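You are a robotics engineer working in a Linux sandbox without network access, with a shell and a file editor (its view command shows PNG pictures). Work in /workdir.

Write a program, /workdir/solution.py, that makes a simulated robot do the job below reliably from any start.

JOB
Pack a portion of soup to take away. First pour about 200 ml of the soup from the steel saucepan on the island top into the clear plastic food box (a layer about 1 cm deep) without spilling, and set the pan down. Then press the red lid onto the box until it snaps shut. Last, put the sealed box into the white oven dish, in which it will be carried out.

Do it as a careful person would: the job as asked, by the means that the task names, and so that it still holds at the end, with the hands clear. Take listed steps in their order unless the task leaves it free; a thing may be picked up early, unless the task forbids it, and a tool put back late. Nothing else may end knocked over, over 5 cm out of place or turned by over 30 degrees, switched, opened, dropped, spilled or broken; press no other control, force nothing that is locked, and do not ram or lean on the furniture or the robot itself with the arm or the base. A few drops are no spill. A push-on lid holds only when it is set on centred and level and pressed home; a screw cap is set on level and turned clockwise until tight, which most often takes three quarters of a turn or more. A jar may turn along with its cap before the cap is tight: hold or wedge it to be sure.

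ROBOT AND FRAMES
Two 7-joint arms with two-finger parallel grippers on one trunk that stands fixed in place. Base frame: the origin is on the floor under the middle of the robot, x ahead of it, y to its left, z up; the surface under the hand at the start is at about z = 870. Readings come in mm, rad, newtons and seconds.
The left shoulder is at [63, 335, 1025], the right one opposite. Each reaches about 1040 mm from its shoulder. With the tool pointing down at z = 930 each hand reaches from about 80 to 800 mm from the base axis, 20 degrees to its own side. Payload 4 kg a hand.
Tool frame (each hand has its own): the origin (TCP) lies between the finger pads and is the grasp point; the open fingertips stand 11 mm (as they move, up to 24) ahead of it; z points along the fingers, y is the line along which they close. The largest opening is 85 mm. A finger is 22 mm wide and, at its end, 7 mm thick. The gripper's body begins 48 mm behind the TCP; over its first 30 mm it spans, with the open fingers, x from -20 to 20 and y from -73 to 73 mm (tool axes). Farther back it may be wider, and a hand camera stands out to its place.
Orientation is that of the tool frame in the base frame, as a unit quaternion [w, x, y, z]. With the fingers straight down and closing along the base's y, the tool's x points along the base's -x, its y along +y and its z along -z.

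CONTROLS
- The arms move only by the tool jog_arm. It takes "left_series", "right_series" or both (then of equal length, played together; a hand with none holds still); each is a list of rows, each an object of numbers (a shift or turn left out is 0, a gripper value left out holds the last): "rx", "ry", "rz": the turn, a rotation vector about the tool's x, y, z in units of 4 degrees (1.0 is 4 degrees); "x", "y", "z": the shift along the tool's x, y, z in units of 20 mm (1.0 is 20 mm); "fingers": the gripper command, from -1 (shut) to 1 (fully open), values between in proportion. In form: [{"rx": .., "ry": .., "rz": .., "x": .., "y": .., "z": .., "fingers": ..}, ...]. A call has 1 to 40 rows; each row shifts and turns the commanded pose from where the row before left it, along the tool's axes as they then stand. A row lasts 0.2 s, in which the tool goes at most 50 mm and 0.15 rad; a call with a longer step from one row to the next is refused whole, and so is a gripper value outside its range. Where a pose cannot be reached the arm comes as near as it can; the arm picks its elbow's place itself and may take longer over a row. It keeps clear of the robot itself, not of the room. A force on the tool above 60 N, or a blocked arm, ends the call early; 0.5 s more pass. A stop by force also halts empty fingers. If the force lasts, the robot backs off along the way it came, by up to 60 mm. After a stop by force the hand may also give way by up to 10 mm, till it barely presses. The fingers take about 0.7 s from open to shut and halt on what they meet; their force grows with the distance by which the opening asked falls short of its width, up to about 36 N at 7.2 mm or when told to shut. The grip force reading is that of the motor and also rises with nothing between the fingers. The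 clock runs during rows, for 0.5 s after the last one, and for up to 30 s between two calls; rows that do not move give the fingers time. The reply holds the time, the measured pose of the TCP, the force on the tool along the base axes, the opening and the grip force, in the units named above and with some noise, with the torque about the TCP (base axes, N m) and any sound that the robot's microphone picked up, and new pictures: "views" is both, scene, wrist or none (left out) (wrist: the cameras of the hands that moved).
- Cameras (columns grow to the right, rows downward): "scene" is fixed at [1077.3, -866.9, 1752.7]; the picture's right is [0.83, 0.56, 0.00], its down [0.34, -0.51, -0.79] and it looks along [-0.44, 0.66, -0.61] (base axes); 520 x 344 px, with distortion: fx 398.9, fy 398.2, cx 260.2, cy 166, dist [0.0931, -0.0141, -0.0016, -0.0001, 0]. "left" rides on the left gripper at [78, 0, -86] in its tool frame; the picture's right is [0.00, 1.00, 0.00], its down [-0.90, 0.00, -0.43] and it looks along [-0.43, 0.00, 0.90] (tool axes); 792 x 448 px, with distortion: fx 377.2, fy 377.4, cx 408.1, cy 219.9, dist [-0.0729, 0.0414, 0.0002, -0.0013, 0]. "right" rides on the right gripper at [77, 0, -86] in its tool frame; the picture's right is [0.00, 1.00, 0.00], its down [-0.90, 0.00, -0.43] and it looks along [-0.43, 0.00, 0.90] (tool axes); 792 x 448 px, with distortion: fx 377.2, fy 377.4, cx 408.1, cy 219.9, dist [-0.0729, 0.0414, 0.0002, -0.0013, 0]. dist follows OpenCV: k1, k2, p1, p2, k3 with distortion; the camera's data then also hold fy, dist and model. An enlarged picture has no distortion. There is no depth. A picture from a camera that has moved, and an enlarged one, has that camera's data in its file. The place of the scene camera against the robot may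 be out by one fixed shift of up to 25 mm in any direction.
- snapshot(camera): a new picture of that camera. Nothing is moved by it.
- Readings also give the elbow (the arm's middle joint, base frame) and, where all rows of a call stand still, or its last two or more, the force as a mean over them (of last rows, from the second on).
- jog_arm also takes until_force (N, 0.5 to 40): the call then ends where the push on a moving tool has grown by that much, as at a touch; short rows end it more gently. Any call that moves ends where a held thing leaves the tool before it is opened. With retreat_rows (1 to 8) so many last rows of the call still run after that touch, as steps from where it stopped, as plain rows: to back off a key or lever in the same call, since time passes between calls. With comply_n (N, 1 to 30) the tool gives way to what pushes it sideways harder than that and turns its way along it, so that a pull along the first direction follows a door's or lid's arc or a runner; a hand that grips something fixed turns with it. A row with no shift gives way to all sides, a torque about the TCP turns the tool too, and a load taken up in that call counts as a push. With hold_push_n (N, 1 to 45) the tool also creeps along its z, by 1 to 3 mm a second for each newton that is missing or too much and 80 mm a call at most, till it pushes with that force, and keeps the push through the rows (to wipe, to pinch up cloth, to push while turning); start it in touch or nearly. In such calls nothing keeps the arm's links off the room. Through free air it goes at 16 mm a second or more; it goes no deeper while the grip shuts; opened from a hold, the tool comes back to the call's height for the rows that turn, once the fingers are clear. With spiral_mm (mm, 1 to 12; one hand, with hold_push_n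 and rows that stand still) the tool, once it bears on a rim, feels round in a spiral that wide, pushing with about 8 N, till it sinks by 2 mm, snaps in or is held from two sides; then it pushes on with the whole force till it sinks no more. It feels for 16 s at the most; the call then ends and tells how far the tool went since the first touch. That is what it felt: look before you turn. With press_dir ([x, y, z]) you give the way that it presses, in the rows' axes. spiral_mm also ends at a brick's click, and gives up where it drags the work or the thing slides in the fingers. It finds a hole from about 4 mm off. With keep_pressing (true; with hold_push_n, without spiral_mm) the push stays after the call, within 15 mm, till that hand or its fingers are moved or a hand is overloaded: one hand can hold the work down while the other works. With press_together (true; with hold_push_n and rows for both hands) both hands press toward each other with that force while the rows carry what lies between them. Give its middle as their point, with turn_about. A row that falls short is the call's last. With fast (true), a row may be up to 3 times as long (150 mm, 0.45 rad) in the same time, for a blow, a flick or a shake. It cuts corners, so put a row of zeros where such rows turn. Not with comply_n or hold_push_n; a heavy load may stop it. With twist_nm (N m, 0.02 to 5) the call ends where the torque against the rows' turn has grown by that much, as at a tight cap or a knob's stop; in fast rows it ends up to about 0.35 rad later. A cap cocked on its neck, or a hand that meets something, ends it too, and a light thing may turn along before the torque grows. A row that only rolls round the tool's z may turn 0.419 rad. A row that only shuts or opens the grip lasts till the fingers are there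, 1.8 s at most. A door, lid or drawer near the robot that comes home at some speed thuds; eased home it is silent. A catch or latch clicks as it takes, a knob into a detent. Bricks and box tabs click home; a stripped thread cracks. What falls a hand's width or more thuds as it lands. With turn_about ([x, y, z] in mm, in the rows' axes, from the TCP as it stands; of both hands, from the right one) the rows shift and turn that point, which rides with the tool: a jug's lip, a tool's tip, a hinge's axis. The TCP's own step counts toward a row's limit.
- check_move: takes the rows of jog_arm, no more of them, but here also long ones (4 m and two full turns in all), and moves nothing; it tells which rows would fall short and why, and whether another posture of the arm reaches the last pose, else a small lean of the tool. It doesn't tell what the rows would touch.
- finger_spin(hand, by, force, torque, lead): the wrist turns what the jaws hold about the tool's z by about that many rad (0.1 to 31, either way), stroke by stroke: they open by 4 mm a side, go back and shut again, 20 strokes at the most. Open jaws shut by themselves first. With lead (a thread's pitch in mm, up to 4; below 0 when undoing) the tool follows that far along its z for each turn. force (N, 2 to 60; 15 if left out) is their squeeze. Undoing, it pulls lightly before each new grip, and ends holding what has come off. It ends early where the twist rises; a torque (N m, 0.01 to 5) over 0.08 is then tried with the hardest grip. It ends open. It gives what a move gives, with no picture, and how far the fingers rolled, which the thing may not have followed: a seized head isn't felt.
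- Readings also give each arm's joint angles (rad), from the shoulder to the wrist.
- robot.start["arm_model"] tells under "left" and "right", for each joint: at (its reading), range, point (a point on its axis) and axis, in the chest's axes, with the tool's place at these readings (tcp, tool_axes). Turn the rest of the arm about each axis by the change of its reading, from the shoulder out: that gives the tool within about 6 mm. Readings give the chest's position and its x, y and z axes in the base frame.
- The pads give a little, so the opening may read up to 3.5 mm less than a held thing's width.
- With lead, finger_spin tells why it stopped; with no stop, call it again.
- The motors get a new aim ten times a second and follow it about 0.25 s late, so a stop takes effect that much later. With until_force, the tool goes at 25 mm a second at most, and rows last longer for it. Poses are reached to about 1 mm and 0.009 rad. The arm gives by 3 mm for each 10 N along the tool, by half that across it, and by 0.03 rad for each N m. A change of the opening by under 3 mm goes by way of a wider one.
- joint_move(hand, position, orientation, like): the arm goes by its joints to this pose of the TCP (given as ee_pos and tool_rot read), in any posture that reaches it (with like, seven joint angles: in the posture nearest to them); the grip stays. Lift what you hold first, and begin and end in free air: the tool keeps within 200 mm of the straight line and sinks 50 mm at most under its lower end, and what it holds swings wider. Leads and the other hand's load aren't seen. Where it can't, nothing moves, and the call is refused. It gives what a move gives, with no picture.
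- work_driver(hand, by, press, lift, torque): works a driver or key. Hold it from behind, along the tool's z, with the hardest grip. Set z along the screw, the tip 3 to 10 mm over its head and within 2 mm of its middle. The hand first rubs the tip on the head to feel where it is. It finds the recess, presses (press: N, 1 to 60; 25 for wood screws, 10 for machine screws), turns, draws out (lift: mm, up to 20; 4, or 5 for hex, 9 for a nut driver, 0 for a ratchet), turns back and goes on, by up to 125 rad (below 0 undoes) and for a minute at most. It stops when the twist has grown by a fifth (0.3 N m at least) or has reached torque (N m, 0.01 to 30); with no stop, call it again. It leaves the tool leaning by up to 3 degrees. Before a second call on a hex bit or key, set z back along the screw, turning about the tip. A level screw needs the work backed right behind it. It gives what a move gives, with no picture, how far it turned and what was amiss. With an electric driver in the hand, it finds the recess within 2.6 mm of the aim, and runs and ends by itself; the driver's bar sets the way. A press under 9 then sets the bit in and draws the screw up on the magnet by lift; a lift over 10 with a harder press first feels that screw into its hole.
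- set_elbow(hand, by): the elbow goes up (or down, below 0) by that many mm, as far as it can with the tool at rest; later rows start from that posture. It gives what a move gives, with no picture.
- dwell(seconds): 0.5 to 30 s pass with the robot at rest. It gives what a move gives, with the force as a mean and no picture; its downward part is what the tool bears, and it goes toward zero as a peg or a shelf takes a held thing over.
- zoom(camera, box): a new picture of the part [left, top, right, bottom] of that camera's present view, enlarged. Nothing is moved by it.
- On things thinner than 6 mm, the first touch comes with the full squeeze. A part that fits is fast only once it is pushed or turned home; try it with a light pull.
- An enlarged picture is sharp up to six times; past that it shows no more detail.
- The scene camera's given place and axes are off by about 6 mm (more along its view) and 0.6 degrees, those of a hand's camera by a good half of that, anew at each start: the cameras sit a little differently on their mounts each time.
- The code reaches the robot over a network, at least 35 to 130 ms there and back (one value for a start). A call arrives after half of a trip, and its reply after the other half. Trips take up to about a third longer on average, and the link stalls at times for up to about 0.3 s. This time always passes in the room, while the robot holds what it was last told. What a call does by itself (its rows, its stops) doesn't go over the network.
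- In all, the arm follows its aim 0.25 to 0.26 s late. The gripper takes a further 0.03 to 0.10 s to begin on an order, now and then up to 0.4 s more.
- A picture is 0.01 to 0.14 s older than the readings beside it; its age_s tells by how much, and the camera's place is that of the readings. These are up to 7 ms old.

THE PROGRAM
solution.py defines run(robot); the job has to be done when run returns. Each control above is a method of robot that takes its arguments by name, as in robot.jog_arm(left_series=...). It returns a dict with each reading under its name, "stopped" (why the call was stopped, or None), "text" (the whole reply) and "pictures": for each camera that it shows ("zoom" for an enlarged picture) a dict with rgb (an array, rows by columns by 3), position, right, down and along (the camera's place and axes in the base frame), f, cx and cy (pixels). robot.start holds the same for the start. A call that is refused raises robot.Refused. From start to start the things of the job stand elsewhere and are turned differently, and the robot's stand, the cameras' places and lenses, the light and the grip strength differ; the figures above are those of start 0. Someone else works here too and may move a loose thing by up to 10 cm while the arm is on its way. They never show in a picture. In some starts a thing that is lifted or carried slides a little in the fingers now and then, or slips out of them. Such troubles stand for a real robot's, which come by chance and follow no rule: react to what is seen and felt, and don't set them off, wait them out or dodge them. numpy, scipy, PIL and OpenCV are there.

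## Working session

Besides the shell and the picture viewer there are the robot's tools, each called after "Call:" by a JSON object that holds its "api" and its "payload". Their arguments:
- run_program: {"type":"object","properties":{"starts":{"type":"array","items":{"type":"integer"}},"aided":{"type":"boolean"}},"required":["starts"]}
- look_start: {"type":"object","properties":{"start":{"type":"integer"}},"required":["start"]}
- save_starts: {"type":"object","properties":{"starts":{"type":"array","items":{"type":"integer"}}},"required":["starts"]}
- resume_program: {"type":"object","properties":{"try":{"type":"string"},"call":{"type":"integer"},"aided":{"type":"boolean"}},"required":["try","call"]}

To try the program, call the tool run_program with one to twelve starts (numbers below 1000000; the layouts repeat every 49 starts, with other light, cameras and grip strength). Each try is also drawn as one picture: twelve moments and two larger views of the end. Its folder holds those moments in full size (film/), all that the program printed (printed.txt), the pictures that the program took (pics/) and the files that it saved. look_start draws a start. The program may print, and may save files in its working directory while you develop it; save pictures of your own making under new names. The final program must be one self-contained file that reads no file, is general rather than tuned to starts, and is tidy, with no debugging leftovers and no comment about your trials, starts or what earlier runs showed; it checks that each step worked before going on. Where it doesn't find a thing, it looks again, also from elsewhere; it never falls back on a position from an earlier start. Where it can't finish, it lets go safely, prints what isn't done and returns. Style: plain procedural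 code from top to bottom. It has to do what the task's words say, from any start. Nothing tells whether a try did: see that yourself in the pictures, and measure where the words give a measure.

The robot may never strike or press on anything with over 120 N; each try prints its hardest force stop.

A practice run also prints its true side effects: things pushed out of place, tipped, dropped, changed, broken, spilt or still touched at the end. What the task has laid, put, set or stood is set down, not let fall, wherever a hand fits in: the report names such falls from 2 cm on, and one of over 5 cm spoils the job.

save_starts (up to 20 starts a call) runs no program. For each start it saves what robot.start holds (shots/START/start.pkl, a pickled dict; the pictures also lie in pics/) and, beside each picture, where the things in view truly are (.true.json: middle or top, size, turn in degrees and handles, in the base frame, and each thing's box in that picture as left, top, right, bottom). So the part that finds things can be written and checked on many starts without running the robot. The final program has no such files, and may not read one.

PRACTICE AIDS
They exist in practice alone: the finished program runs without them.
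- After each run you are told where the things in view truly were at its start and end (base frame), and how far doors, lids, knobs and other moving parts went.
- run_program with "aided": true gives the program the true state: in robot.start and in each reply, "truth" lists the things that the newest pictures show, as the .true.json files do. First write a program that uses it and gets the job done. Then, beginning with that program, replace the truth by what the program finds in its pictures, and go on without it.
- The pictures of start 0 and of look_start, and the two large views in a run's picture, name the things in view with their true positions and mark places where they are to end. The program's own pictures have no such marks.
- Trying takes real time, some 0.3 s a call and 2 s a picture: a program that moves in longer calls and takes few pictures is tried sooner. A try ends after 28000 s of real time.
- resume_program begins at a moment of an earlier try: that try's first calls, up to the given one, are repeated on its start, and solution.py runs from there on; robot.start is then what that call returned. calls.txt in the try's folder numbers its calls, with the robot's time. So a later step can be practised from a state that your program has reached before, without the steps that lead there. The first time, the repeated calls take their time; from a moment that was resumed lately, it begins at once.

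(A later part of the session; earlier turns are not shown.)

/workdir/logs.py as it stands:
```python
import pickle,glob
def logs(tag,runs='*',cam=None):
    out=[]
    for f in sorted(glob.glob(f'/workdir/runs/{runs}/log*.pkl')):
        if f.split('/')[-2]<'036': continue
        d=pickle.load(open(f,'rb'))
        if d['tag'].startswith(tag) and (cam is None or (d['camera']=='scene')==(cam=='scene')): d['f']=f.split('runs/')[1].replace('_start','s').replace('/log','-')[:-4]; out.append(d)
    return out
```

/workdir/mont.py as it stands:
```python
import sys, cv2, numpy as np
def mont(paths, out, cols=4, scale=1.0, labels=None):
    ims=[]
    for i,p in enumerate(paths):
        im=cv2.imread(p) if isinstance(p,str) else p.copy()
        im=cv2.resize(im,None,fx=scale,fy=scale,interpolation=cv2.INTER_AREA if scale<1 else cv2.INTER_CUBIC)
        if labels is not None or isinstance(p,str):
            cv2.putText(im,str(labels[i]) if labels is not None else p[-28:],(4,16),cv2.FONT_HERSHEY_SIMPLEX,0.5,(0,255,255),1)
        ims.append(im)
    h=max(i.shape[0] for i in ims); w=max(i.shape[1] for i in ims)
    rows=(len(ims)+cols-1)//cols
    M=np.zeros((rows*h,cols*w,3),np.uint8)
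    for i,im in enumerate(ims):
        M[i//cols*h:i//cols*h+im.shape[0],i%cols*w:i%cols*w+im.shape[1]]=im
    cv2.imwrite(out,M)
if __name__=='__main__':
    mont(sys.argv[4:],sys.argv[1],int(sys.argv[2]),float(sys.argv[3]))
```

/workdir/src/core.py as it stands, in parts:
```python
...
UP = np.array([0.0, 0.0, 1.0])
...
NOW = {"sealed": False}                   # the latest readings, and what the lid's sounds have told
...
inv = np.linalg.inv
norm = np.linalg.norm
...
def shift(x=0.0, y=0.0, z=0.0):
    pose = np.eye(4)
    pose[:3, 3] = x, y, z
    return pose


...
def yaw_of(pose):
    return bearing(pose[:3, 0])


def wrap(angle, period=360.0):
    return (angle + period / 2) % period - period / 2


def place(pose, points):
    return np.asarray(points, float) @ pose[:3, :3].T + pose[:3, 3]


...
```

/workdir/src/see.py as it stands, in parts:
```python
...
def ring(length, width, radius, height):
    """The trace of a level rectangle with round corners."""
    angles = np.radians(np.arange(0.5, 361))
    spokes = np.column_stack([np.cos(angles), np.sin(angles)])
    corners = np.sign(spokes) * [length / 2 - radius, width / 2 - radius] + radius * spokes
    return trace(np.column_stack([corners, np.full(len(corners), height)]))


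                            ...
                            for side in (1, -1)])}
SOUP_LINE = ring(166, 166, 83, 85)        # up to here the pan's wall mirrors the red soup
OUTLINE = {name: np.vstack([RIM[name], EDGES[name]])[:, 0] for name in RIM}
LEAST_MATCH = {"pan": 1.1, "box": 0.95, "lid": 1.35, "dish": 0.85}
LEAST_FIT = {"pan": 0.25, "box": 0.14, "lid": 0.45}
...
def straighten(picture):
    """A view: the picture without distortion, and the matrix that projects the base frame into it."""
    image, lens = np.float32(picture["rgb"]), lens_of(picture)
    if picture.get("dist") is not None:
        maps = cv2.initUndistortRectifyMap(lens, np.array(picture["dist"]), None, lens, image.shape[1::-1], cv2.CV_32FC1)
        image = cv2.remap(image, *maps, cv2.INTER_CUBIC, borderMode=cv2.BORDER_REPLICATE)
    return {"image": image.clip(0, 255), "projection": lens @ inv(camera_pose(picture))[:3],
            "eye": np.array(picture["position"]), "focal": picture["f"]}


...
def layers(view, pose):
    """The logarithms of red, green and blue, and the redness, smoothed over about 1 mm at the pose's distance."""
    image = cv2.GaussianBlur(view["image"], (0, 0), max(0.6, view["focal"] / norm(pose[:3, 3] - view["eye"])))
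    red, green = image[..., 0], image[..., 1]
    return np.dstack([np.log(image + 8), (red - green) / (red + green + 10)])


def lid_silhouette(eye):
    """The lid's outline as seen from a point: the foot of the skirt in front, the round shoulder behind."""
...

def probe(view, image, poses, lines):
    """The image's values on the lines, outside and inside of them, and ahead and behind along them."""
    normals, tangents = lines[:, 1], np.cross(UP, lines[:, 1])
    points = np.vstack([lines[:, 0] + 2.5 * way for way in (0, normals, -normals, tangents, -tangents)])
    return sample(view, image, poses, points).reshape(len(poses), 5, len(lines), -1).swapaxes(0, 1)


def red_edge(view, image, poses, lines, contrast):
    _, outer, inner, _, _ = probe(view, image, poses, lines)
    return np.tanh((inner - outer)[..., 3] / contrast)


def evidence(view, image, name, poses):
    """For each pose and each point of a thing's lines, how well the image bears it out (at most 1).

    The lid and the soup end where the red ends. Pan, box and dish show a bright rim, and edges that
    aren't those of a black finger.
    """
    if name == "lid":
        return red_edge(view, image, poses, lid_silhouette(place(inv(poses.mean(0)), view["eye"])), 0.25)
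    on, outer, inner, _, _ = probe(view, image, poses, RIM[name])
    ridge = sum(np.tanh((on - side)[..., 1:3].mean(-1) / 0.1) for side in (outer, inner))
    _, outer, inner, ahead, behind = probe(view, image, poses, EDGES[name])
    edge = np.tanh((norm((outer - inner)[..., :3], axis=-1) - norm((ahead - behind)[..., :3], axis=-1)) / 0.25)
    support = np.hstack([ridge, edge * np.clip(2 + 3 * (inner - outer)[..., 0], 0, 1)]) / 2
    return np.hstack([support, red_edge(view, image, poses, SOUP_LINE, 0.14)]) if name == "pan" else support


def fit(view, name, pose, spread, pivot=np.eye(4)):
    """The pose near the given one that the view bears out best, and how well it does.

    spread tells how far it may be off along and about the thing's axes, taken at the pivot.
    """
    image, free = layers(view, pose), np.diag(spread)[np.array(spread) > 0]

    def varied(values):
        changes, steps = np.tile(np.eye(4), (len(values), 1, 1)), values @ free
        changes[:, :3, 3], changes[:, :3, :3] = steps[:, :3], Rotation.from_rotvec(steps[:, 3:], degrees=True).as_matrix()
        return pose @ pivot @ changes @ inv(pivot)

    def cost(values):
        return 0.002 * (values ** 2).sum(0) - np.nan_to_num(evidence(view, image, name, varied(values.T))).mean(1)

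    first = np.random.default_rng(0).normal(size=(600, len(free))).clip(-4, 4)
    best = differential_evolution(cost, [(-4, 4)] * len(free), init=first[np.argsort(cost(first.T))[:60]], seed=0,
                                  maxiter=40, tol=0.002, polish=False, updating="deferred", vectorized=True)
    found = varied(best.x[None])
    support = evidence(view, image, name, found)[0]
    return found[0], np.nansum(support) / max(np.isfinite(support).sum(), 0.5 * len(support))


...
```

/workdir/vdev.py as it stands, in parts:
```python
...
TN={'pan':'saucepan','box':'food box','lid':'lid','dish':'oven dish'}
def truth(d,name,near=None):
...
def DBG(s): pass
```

View /workdir/view/a.png

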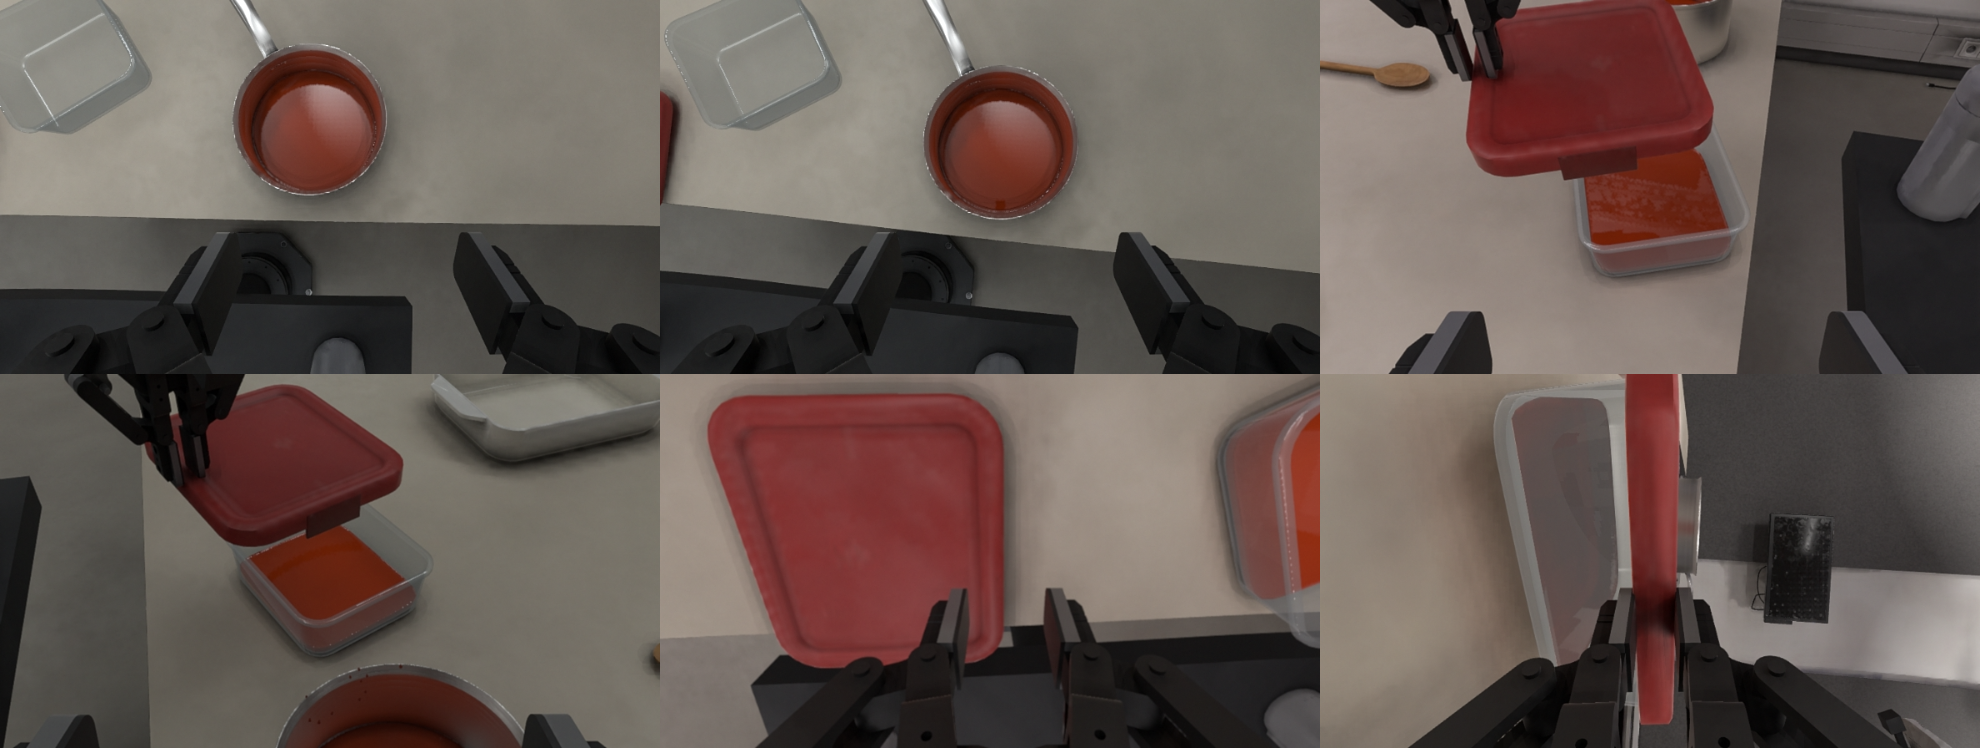

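```bash
cd /workdir; export MALLOC_TRIM_THRESHOLD_=1000000000 MALLOC_MMAP_THRESHOLD_=1000000000 OMP_NUM_THREADS=1 OPENBLAS_NUM_THREADS=1; cp src/see.py src/see_v6.py; cp src/job.py src/job_v6.py
cat > ed.py <<'E'
class F:
    def __init__(s,p): s.p=p; s.s=open(p).read()
    def __call__(s,a,b):
        assert s.s.count(a)==1,(s.s.count(a),a)
        s.s=s.s.replace(a,b); open(s.p,'w').write(s.s)
core,see,job=(F(f'/workdir/src/{n}.py') for n in ('core','see','job'))
E
python3 - <<'E'
from ed import *
see('''"eye": np.array(picture["position"]), "focal": picture["f"]}''','''"eye": np.array(picture["position"]), "along": np.array(picture["along"]), "focal": picture["f"]}''')
see('''def probe(view''','''def portion_silhouette(eye):
    """The outline of the soup in the box as seen from a point: its bottom in front, its surface behind."""
    points, normals = PORTION_LINE.swapaxes(0, 1)
    return np.stack([points - 8 * UP * (((eye - points) * normals).sum(1, keepdims=True) > 0), normals], axis=1)


def probe(view''')
see('''SOUP_LINE = ring(166, 166, 83, 85)        # up to here the pan's wall mirrors the red soup
''','''SOUP_LINE = ring(166, 166, 83, 85)        # up to here the pan's wall mirrors the red soup
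PORTION_LINE = ring(155, 135, 17, 12)
''')
see('''    if name == "lid":
        return red_edge(view, image, poses, lid_silhouette(place(inv(poses.mean(0)), view["eye"])), 0.25)
''','''    eye = place(inv(poses.mean(0)), view["eye"])
    if name == "lid":
        return red_edge(view, image, poses, lid_silhouette(eye), 0.25)
''')
see('''    return np.hstack([support, red_edge(view, image, poses, SOUP_LINE, 0.14)]) if name == "pan" else support
''','''    if name == "dish":
        return support
    return np.hstack([support, red_edge(view, image, poses, SOUP_LINE if name == "pan" else portion_silhouette(eye), 0.14)])
''')
see('''    spread tells how far it may be off along and about the thing's axes, taken at the pivot.
    """
    image, free = layers(view, pose), np.diag(spread)[np.array(spread) > 0]

    def varied(values):
        changes, steps = np.tile(np.eye(4), (len(values), 1, 1)), values @ free
        changes[:, :3, 3], changes[:, :3, :3] = steps[:, :3], Rotation.from_rotvec(steps[:, 3:], degrees=True).as_matrix()
        return pose @ pivot @ changes @ inv(pivot)

    def cost(values):
        return 0.002 * (values ** 2).sum(0) - np.nan_to_num(evidence(view, image, name, varied(values.T))).mean(1)
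''','''    spread tells how far it may be off along and about the thing's axes, taken at the pivot.
    The camera's place along its view is fitted too.
    """
    image, free = layers(view, pose), np.diag([*spread, 4])[np.array([*spread, 4]) > 0]

    def varied(values):
        changes, steps = np.tile(np.eye(4), (len(values), 1, 1)), values @ free
        changes[:, :3, 3], changes[:, :3, :3] = steps[:, :3], Rotation.from_rotvec(steps[:, 3:6], degrees=True).as_matrix()
        return pose @ pivot @ changes @ inv(pivot)

    def support(values):
        return evidence(view, image, name, varied(values) + (values @ free)[:, 6:, None] * (shift(*view["along"]) - shift()))

    def cost(values):
        return 0.002 * (values ** 2).sum(0) - np.nan_to_num(support(values.T)).mean(1)
''')
see('''    found = varied(best.x[None])
    support = evidence(view, image, name, found)[0]
    return found[0], np.nansum(support) / max(np.isfinite(support).sum(), 0.5 * len(support))
''','''    votes = support(best.x[None])
    DBG(f"      along {4 * best.x[-1]:.1f}") if 0 else NOW.update(along=4 * best.x[-1])
    return varied(best.x[None])[0], np.nansum(votes) / max(np.isfinite(votes).sum(), 0.5 * votes.size)
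''')
E
cat > v16.py <<'E'
import sys
exec(open('vdev.py').read())
old={}; exec(open('src/core.py').read()+open('src/see_v6.py').read()+'\ndef DBG(s): pass',old)
what=sys.argv[1]; name=what.split()[1]
def err(d,p):
    if p is None: return 'NONE'.ljust(30)
    t=truth(d,name,p); return f"{(inv(t)@p)[:3,3]} {wrap(yaw_of(p)-yaw_of(t)):.1f}".ljust(30)
seen=set()
for d in logs(what,sys.argv[2],'hand'):
    if TN[name] not in d['seen'] or d['f'].startswith('040s4'): continue
    v=straighten(d['pic']); out=[]
    g=d['guess'] if what.startswith('measure') else truth(d,name)
    key=(d['f'].split('-')[0],tuple((v['eye']/25).round()),tuple((g[:3,3]/25).round()),d['now']['time']>170)
    if key in seen: continue
    seen.add(key)
    for G in (old,globals()):
        msg=[]; G['DBG']=msg.append; G['look']=lambda *a:v
        p=G['measure'](None,None,name,g) if what.startswith('measure') else G['pick_out'](v,name,g)
        q=msg[-1].split('q ')[1] if what.startswith('measure') else ' '.join(f'{x:.2f}' for x in sorted([float(m.split()[3])+float(m.split()[5]) for m in msg])[::-1][:2])
        out.append(err(d,p)+q.ljust(10))
    print(d['f'].ljust(11),d['camera'][0],f"{norm(v['eye']-g[:3,3]):.0f}",' | '.join(out),flush=True)
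E
python3 v16.py "measure box" "0[45]*" > /tmp/mb.txt & python3 v16.py "measure lid" "050_start[13]*" > /tmp/ml.txt; wait; cat /tmp/mb.txt /tmp/ml.txt
```

```text
040s12-014  r 497 [ 1.1 -1.7  0. ] -0.1         0.17       | NONE                          0.11      
040s12-042  r 496 [-0.7 -1.9  0. ] 0.1          0.26       | [-0.4 -2.1  0. ] 0.1          0.36      
040s21-010  r 307 [-6.  -0.9  0. ] 0.5          0.32       | [-5.3  0.1  0. ] 0.5          0.27      
040s21-019  l 496 [ 3.3 -1.   0. ] 0.6          0.30       | [ 3.3 -3.2  0. ] 0.7          0.21      
040s3-011   r 777 [ 0.5 -1.6  0. ] 1.4          0.17       | NONE                          0.13      
040s3-045   r 497 [ 1.3 -0.7  0. ] -0.8         0.34       | [ 1.9 -0.6  0. ] -0.5         0.46      
040s6-013   l 496 [ 0.1 -3.5  0. ] -0.4         0.29       | [-0.2 -2.4  0. ] -0.1         0.22      
040s6-040   r 496 [  2.9 -12.2   0. ] -0.7      0.30       | [ 2.9 -6.7  0. ] -0.4         0.46      
044s12-009  r 308 [-1.7  1.   0. ] 0.2          0.39       | [-1.5  0.7  0. ] 0.1          0.27      
044s12-026  r 497 [-1.2 -2.4  0. ] -0.4         0.26       | [-0.8 -2.8  0. ] -0.3         0.36      
044s16-023  r 496 [2.4 1.1 0. ] -0.1            0.31       | [1.8 1.7 0. ] -0.1            0.35      
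044s21-010  r 307 [-5.9 -0.7  0. ] 0.6          0.34       | [-5.2  0.1  0. ] 0.6          0.28      
044s21-053  l 496 [-4.7  0.2  0. ] 0.4          0.32       | [-4.7  3.6  0. ] 1.3          0.46      
044s4-021   l 497 [ 5.1 -3.1  0. ] -0.9         0.26       | [ 6.4 -2.4  0. ] -0.3         0.45      
048s12-009  r 307 [-1.7  1.   0. ] 0.1          0.39       | [-1.6  0.7  0. ] 0.0          0.27      
048s12-021  r 497 [-0.8 -1.9  0. ] 0.3          0.27       | [-0.8 -1.9  0. ] 0.3          0.36      
048s21-010  r 307 [-5.9 -1.1  0. ] 0.5          0.32       | [-5.2 -0.   0. ] 0.5          0.27      
048s21-030  l 496 [-4.6 -0.2  0. ] 1.0          0.33       | [-4.4  3.8  0. ] 1.3          0.46      
048s25-020  l 497 [-4.8  1.4  0. ] -0.3         0.25       | [-6.8  2.1  0. ] -0.8         0.41      
048s45-010  l 305 [-5.   2.1  0. ] -0.3         0.30       | [-0.   1.6  0. ] -0.4         0.29      
048s45-025  l 496 [-0.3  0.3  0. ] -0.1         0.23       | [-2.   1.9  0. ] 0.2          0.37      
048s45-027  l 492 [-0.6 -0.2  0. ] -0.1         0.24       | [-1.8  1.1  0. ] -0.4         0.35      
049s21-003  r 307 [-6.  -1.1  0. ] 0.6          0.33       | [-5.3 -0.1  0. ] 0.4          0.28      
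049s21-009  r 497 [-4.9  1.4  0. ] 0.8          0.28       | [-4.9  1.4  0. ] 0.8          0.18      
050s11-020  r 497 [ 1.5 -0.3  0. ] -1.1         0.27       | [4.3 0.9 0. ] 0.2             0.42      
050s15-017  l 497 [-13.2   6.6   0. ] -89.0     0.22       | [-2.  -0.9  0. ] 0.5          0.35      
050s2-017   l 497 [-0.1 -3.9  0. ] -0.2         0.30       | [ 0.2 -1.7  0. ] -0.3         0.45      
050s21-010  r 308 [-5.8 -1.2  0. ] 0.6          0.32       | [-5.2 -0.1  0. ] 0.4          0.27      
050s21-024  l 496 [-4.1  0.5  0. ] 0.9          0.34       | [-4.1  4.3  0. ] 0.6          0.47      
050s28-030  r 497 [-0.6 -4.   0. ] 0.2          0.32       | [-1.2 -3.1  0. ] 0.2          0.42      
050s28-037  l 497 [-1.4  1.6  0. ] -0.2         0.28       | [-2.2  2.2  0. ] -0.5         0.45      
050s32-024  r 652 [-3.4 -3.5  0. ] -89.4        0.28       | [6.5 5.8 0. ] 0.2             0.36      
050s32-028  r 652 [-6.  -6.4  0. ] -0.1         0.25       | [-6.4 -5.7  0. ] 0.2          0.36      
050s32-030  r 672 [-5.6 -6.7  0. ] 0.5          0.22       | [-5.9 -6.   0. ] 0.4          0.21      
050s32-037  l 496 [-2.6  0.5  0. ] 0.0          0.30       | [-3.4  0.9  0. ] -0.2         0.45      
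050s35-011  r 305 [-0.9 -3.   0. ] 0.8          0.47       | [-1.1 -2.9  0. ] 0.8          0.32      
050s35-025  l 496 [-4.3 -2.9  0. ] 0.4          0.23       | [-6.6 -0.7  0. ] -0.4         0.44      
050s4-018   l 497 [ 5.3 -2.6  0. ] -0.9         0.25       | [ 6.6 -1.8  0. ] -0.2         0.44      
050s11-018  l 295 [1.7 2.4 8.5] -0.5            0.86       | [1.9 2.5 8.9] -0.3            0.86      
050s11-019  l 224 [1.5 2.4 9.6] -0.4            0.83       | [0.8 2.3 8.4] -0.6            0.83      
050s11-025  r 274 [ 2.9  0.5 -1.4] -0.6         0.83       | [ 3.2  0.4 -0.5] -0.6         0.83      
050s11-028  l 286 [0.9 6.1 0.9] -0.4            0.84       | [-0.3  4.5  0.5] -0.2         0.84      
050s11-029  l 241 [-0.3  5.3  1.2] 2.4          0.76       | [-1.6  3.   0.2] 2.6          0.76      
050s15-015  r 290 [ 4.1  4.5 -3.8] 0.4          0.75       | [-0.5  3.4 -0.2] 0.5          0.84      
050s15-016  r 221 [ 4.3  4.1 -9. ] 0.6          0.78       | [ 3.   3.8 -6.6] 0.8          0.78      
050s15-022  l 293 [-12.3  -7.8 -16.6] -89.4     0.63       | [ 3.8  1.1 -2.7] 0.1          0.86      
050s15-024  r 290 [  7.2   2.8 -11.3] 0.5       0.68       | [  7.7   2.7 -11.8] 0.5       0.68      
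050s15-025  r 215 [  8.5   4.9 -10.7] -0.4      0.68       | [  8.8   4.9 -11. ] -0.2      0.68      
050s15-027  r 288 [  6.4   3.9 -10.5] 0.1       0.70       | [  7.2   4.1 -11.5] -0.0      0.70      
050s15-028  r 214 [  9.6   3.9 -10.1] -1.4      0.71       | [ 11.    4.1 -12.2] -1.3      0.71      
050s15-030  r 288 [  5.2   2.6 -11.1] 1.3       0.80       | [  6.    2.6 -12.7] 1.1       0.80      
050s15-031  r 216 [  8.5   2.9 -12.7] 0.2       0.77       | [  7.9   3.  -11.3] 0.1       0.77      
050s15-033  r 290 [  5.3   3.4 -11.5] 1.1       0.81       | [  5.7   3.5 -11.9] 1.2       0.81      
050s32-018  l 297 [-0.7  0.4 -1.8] -0.0         0.83       | [-0.8  0.2 -1.6] -0.0         0.83      
050s32-019  l 223 [-1.   0.  -1.7] -0.1         0.80       | [-0.8  0.2 -2. ] -0.0         0.80      
050s32-022  l 296 [-0.5  0.2 -2.4] 0.4          0.83       | [-1.2  0.3 -1.1] 0.4          0.83      
050s32-023  l 224 [-0.7  0.  -2.5] 0.4          0.80       | [-1.4  0.1 -1.2] 0.2          0.80      
050s32-035  r 293 [-0.9 -6.4  1.1] 0.5          0.80       | [-0.8 -6.4  0.7] 0.6          0.80      
050s32-036  r 222 [-0.7 -5.8  0.8] -0.3         0.79       | [-0.6 -5.5  1. ] -0.3         0.79      
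050s32-042  r 274 [-0.   4.8 -1.6] 0.3          0.84       | [ 0.3  5.  -0.5] 0.1          0.84      
050s32-045  l 285 [-0.  -6.  -2.4] -0.3         0.83       | [-0.6 -4.4 -1.6] -0.5         0.83      
050s32-046  l 238 [ 1.6 -6.3 -1.8] -1.1         0.78       | [  4.5 -11.5  -4.2] -1.2      0.78      
050s35-023  r 294 [ 1.4  3.3 -2.5] 0.4          0.83       | [-1.5  3.5  2.9] 0.2          0.83      
050s35-024  r 223 [ 1.3  3.2 -2.6] 0.3          0.82       | [ 1.3  2.8 -2.2] 0.4          0.82      
050s35-029  r 274 [-1.1 -4.  -1.3] 0.0          0.86       | [-1.  -4.1 -0.5] 0.1          0.85      
050s35-032  r 284 [ 0.6 -1.5 -4.1] -0.2         0.80       | [-0.5  1.  -3. ] -0.6         0.80      
050s35-033  r 238 [ 2.4 -2.  -4.7] -2.1         0.73       | [ 1.7 -0.  -3.7] -2.1         0.73      
```

```bash
cd /workdir && ls && wc -l src/*.py && cat src/core.py
```

```text
__pycache__
build.sh
build0.sh
e1.py
e10.py
e11.py
e12.py
e13.py
e14.py
e2.py
e3.py
e4.py
e5.py
e6.py
e7.py
e8.py
e9.py
ed.py
kin0.py
last.sh
lib0.py
logs.py
mont.py
pics
plantest.py
pourlog.py
reach1.py
runs
shots
solution.py
src
start0
strip.py
tab.py
v1.py
v10.py
v11.py
v12.py
v13.py
v14.py
v15.py
v16.py
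v2.py
v3.py
v4.py
v4s.py
v5.py
v6.py
v7.py
v8.py
v9.py
vdev.py
view
vt.py
    59 src/aid.py
    54 src/aid0.py
   264 src/core.py
   264 src/core_v3.py
   664 src/job.py
   399 src/job_v1.py
   584 src/job_v2.py
   627 src/job_v3.py
   645 src/job_v4.py
   655 src/job_v5.py
   664 src/job_v6.py
   251 src/see.py
    20 src/see0.py
   151 src/see_v1.py
   228 src/see_v3.py
   237 src/see_v4.py
   237 src/see_v5.py
   237 src/see_v6.py
    15 src/t1.py
    31 src/x1.py
    21 src/x2.py
    25 src/x3.py
    32 src/x4.py
    57 src/x5.py
  6421 total
"""Pours a portion of soup into the food box, snaps the lid on and puts the box into the oven dish.

Lengths are in mm, forces in N and turns in degrees, but joint angles in rad. A pose is a 4x4
matrix. The pose of a thing lies in the middle of its underside, with x along its long side;
the pan's x points from the handle to the lip.
"""
import re

import cv2
import numpy as np
from scipy.optimize import differential_evolution
from scipy.spatial.distance import cdist
from scipy.spatial.transform import Rotation

TABLE = 870.0
HANDS = ("left", "right")
OTHER = {"left": "right", "right": "left"}
UP = np.array([0.0, 0.0, 1.0])
DOWN = np.diag([-1.0, 1.0, -1.0, 1.0])    # fingers straight down, closing along y
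NOW = {"sealed": False}                   # the latest readings, and what the lid's sounds have told
MOUNTS = {}                               # where each hand's camera sits on its tool
SEEN = {}                                 # where each thing was last seen
FOOTING = []                              # all the spots where things have stood
inv = np.linalg.inv
norm = np.linalg.norm


# ---------------------------------------------------------------- poses

def shift(x=0.0, y=0.0, z=0.0):
    pose = np.eye(4)
    pose[:3, 3] = x, y, z
    return pose


def turn(x=0.0, y=0.0, z=0.0):
    pose = np.eye(4)
    pose[:3, :3] = Rotation.from_rotvec(np.radians([x, y, z])).as_matrix()
    return pose


def standing(x, y, yaw, height=0.0):
    return shift(x, y, TABLE + height) @ turn(z=yaw)


def bearing(vector):
    return np.degrees(np.arctan2(vector[1], vector[0]))


def yaw_of(pose):
    return bearing(pose[:3, 0])


def wrap(angle, period=360.0):
    return (angle + period / 2) % period - period / 2


def place(pose, points):
    return np.asarray(points, float) @ pose[:3, :3].T + pose[:3, 3]


def rotation_between(a, b):
    return Rotation.from_matrix(a[:3, :3].T @ b[:3, :3]).as_rotvec(degrees=True)


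def distance(a, b):
    return norm(a[:3, 3] - b[:3, 3])


def alike(a, b, length, angle):
    return distance(a, b) < length and norm(rotation_between(a, b)) < angle


def glide(a, b, steps):
    """Evenly spaced poses that lead from a (left out) to b."""
    way, rotation = b[:3, 3] - a[:3, 3], rotation_between(a, b)
    return [shift(*way * k / steps) @ a @ turn(*rotation * k / steps) for k in range(1, steps + 1)]


# ---------------------------------------------------------------- reach

def shoulder(hand):
    return np.add(NOW["arm_model"][hand]["point"][1], NOW["chest position"])


def forward(hand, joints):
    """Tool position and axes, and the joints' points and axes, for rows of joint angles."""
    model = NOW["arm_model"][hand]
    axes = np.tile(np.eye(3), (len(joints), 1, 1))
    origin = np.tile(NOW["chest position"], (len(joints), 1))
    points, hinges = [], []
    for axis, point, angle in zip(model["axis"], np.array(model["point"]), (joints - model["at"]).T):
        axis = np.array(axis) / norm(axis)
        points.append(axes @ point + origin)
        hinges.append(axes @ axis)
        cross, angle = np.cross(np.eye(3), axis), angle[:, None, None]
        axes = axes @ (np.eye(3) + np.sin(angle) * cross + (1 - np.cos(angle)) * (cross @ cross))
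        origin = points[-1] - axes @ point
    return (axes @ model["tcp"] + origin, axes @ np.transpose(model["tool_axes"]),
            np.stack(points, 1), np.stack(hinges, 1))


def inverse(hand, poses, joints, rounds):
    """Joint angles for the poses, and how much ease is left in each posture (below 0: out of reach)."""
    low, high = np.transpose(NOW["arm_model"][hand]["range"])
    for k in range(rounds):
        tool, axes, points, hinges = forward(hand, joints)
        twist = Rotation.from_matrix(poses[:, :3, :3] @ axes.transpose(0, 2, 1)).as_rotvec()
        error = np.hstack([(poses[:, :3, 3] - tool) / 300, twist])[..., None]
        effect = np.concatenate([np.cross(hinges, tool[:, None] - points) / 300, hinges], 2)
        jacobian = effect.transpose(0, 2, 1)
        margin = np.minimum(joints - low, high - joints)
        relax = 0.15 * np.sign((low + high) / 2 - joints) * np.clip(0.6 - margin, 0, 1) * (k < rounds - 5)
        step = relax + (effect @ np.linalg.solve(jacobian @ effect + 0.002 * np.eye(6),
                                                 error - jacobian @ relax[..., None]))[..., 0]
        joints = np.clip(joints + step / np.maximum(1, 2 * np.abs(step).max(1, keepdims=True)), low, high)
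    elbow, wrist = points[:, 3], points[:, 5]
    post = (shoulder("left") + shoulder("right"))[:2] / 2
    room = np.min([elbow[:, 2] - TABLE - 150, wrist[:, 2] - TABLE - 110, norm(elbow[:, :2] - post, axis=1) - 130,
                   norm(wrist[:, :2] - post, axis=1) - 170, norm(tool[:, :2] - post, axis=1) - 190], axis=0)
    ease = np.minimum(margin.min(1), room / 100)
    return joints, np.where(norm(error[..., 0], axis=1) < 0.01, ease, -1.0)


def rate_paths(hand, paths, least=0.08):
    """A score for each path of tool poses, and the posture to begin it in. With less ease than least it is -inf."""
    paths, present = np.array(paths), np.array(NOW[hand + "_joint angles"])
    seeds = np.array([[0, 0.4, 0, 1.5, roll, bend, spin] for spin in (-2, 0, 2)
                      for roll, bend in ((0, 1.2), (0, -0.8), (1.5, 1.0), (-1.5, 1.0))])
    seeds = np.tile(np.vstack([seeds, present]), (len(paths), 1, 1))
    tool = forward(hand, seeds[0, :1])[0][0]
    wrists = paths[:, :, :3, 3] - 310 * paths[:, :, :3, 2] - shoulder(hand)
    seeds[:, :-1, 0] = np.radians(wrap(bearing(tool - shoulder(hand)) - bearing(wrists[:, 0].T)))[:, None]
    chains, joints = np.repeat(paths, seeds.shape[1], axis=0), seeds.reshape(-1, 7)
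    ease = np.repeat((735 - norm(wrists, axis=2).max(1)) / 100, seeds.shape[1])
    for k in range(paths.shape[1]):
        alive = ease > least
        if alive.any():
            joints[alive], left = inverse(hand, chains[alive, k], joints[alive], 12 if k else 30)
            ease[alive] = np.minimum(ease[alive], left)
        if k == 0:
            first = joints.copy()
    score = np.where(ease > least, 1 + 2 * np.minimum(ease, 0.4) - 0.025 * np.abs(first - present).sum(1), -np.inf)
    score, first = score.reshape(len(paths), -1), first.reshape(len(paths), -1, 7)
    return score.max(1), first[np.arange(len(paths)), score.argmax(1)]


def best_path(hands, paths, costs, least=0.08):
    """The hand, number and first posture of the best path, or None where none can be followed.

    costs holds a number for each path, or for each hand and path.
    """
    best, top = None, -np.inf
    for hand, cost in zip(hands, np.broadcast_to(costs, (len(hands), len(paths)))):
        scores, postures = rate_paths(hand, paths, least)
        scores = scores - cost
        if scores.max() > top:
            best, top = (hand, int(scores.argmax()), postures[scores.argmax()]), scores.max()
    return best


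# ---------------------------------------------------------------- motion

def note(reply):
    for hand in HANDS:
        NOW.pop(hand + "_mean force", None)
    NOW.update(reply)
    for sound in re.findall("snap|pop", str(reply.get("heard"))):
        NOW["sealed"] = sound == "snap"
    return reply


def tool_pose(hand):
    w, x, y, z = NOW[hand + "_tool_rot"]
    pose = shift(*NOW[hand + "_ee_pos"])
    pose[:3, :3] = Rotation.from_quat([x, y, z, w]).as_matrix()
    return pose


def opening(hand):
    return NOW[hand + "_gripper_width"]


def rows_along(start, poses, step, angle):
    rows = []
    for goal in poses:
        steps = int(max(distance(start, goal) / step, norm(rotation_between(start, goal)) / angle)) + 1
        for pose in glide(start, goal, steps):
            values = [*(inv(start) @ pose)[:3, 3] / 20, *rotation_between(start, pose) / 4]
            rows.append(dict(zip(("x", "y", "z", "rx", "ry", "rz"), map(float, values))))
            start = pose
    return rows


def move(robot, hand, poses, step=35.0, angle=6.0, start=None, rest=1, **options):
    """Moves the tool through the poses, by at most step and angle a row. True if nothing stopped it."""
    rows = rows_along(tool_pose(hand) if start is None else start, poses, step, angle) + [{}] * rest
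    for first in range(0, len(rows), 40):
        if note(robot.jog_arm(**{hand + "_series": rows[first:first + 40]}, **options))["stopped"]:
            return False
    return True


def rise(robot, hand, height):
    """Takes the tool straight up to that height over the table, if it is lower."""
    pose = tool_pose(hand)
    if pose[2, 3] < TABLE + height - 5:
        move(robot, hand, [shift(z=TABLE + height - pose[2, 3]) @ pose], rest=0)


def touch_down(robot, hand, depth, force):
    """Lowers the tool till the push on it has grown by that force. True if it did."""
    goal = shift(z=-depth) @ tool_pose(hand)
    return not move(robot, hand, [goal], step=2.0, rest=0, until_force=float(force))


def set_fingers(robot, hand, width):
    note(robot.jog_arm(**{hand + "_series": [{"fingers": width / 42.5 - 1}]}))
    return opening(hand)


def load(robot, hand, seconds):
    """The weight that the hand bears."""
    return -note(robot.dwell(seconds=seconds))[hand + "_mean force"][2]


def swing(robot, hand, pose, joints=None):
    """Takes an empty hand through free air to a pose high over the table. True if it got there."""
    rise(robot, hand, 200)
    if joints is None:
        found = best_path([hand], [[pose]], [0])
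        if found is None:
            return False
        joints = found[2]
    x, y, z, w = Rotation.from_matrix(pose[:3, :3]).as_quat().tolist()
    try:
        note(robot.joint_move(hand=hand, position=pose[:3, 3].tolist(), orientation=[w, x, y, z], like=joints.tolist()))
    except robot.Refused as e:
        DBG(f"refused {hand} {str(e)[:150]}")
        return False
    return alike(tool_pose(hand), pose, 15, 5)


def travel(robot, hand, pose, joints=None):
    """Swings a hand to a pose, if need be with a stop halfway, high up and well ahead of the trunk."""
    if swing(robot, hand, pose, joints):
        return True
    halfway = glide(tool_pose(hand), pose, 2)[0]
    halfway[:3, 3] = max(halfway[0, 3], 480), halfway[1, 3], TABLE + 350
    return swing(robot, hand, halfway) and swing(robot, hand, pose, joints)


def let_go(robot, hand):
    """Sets down whatever a hand still holds, and opens the fingers."""
    if NOW[hand + "_finger_force"] > 5 and opening(hand) > 3:
        touch_down(robot, hand, tool_pose(hand)[2, 3] - TABLE - 25, 2)
        set_fingers(robot, hand, min(opening(hand) + 25, 85))


def park(robot, hand):
    """Puts a hand aside, where it hides nothing and is out of the other's way."""
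    x, y, _ = shoulder(hand)
    pose = shift(x + 200, y + np.sign(y) * 260, TABLE + 330) @ turn(z=180) @ DOWN
    return alike(tool_pose(hand), pose, 30, 10) or travel(robot, hand, pose)
```

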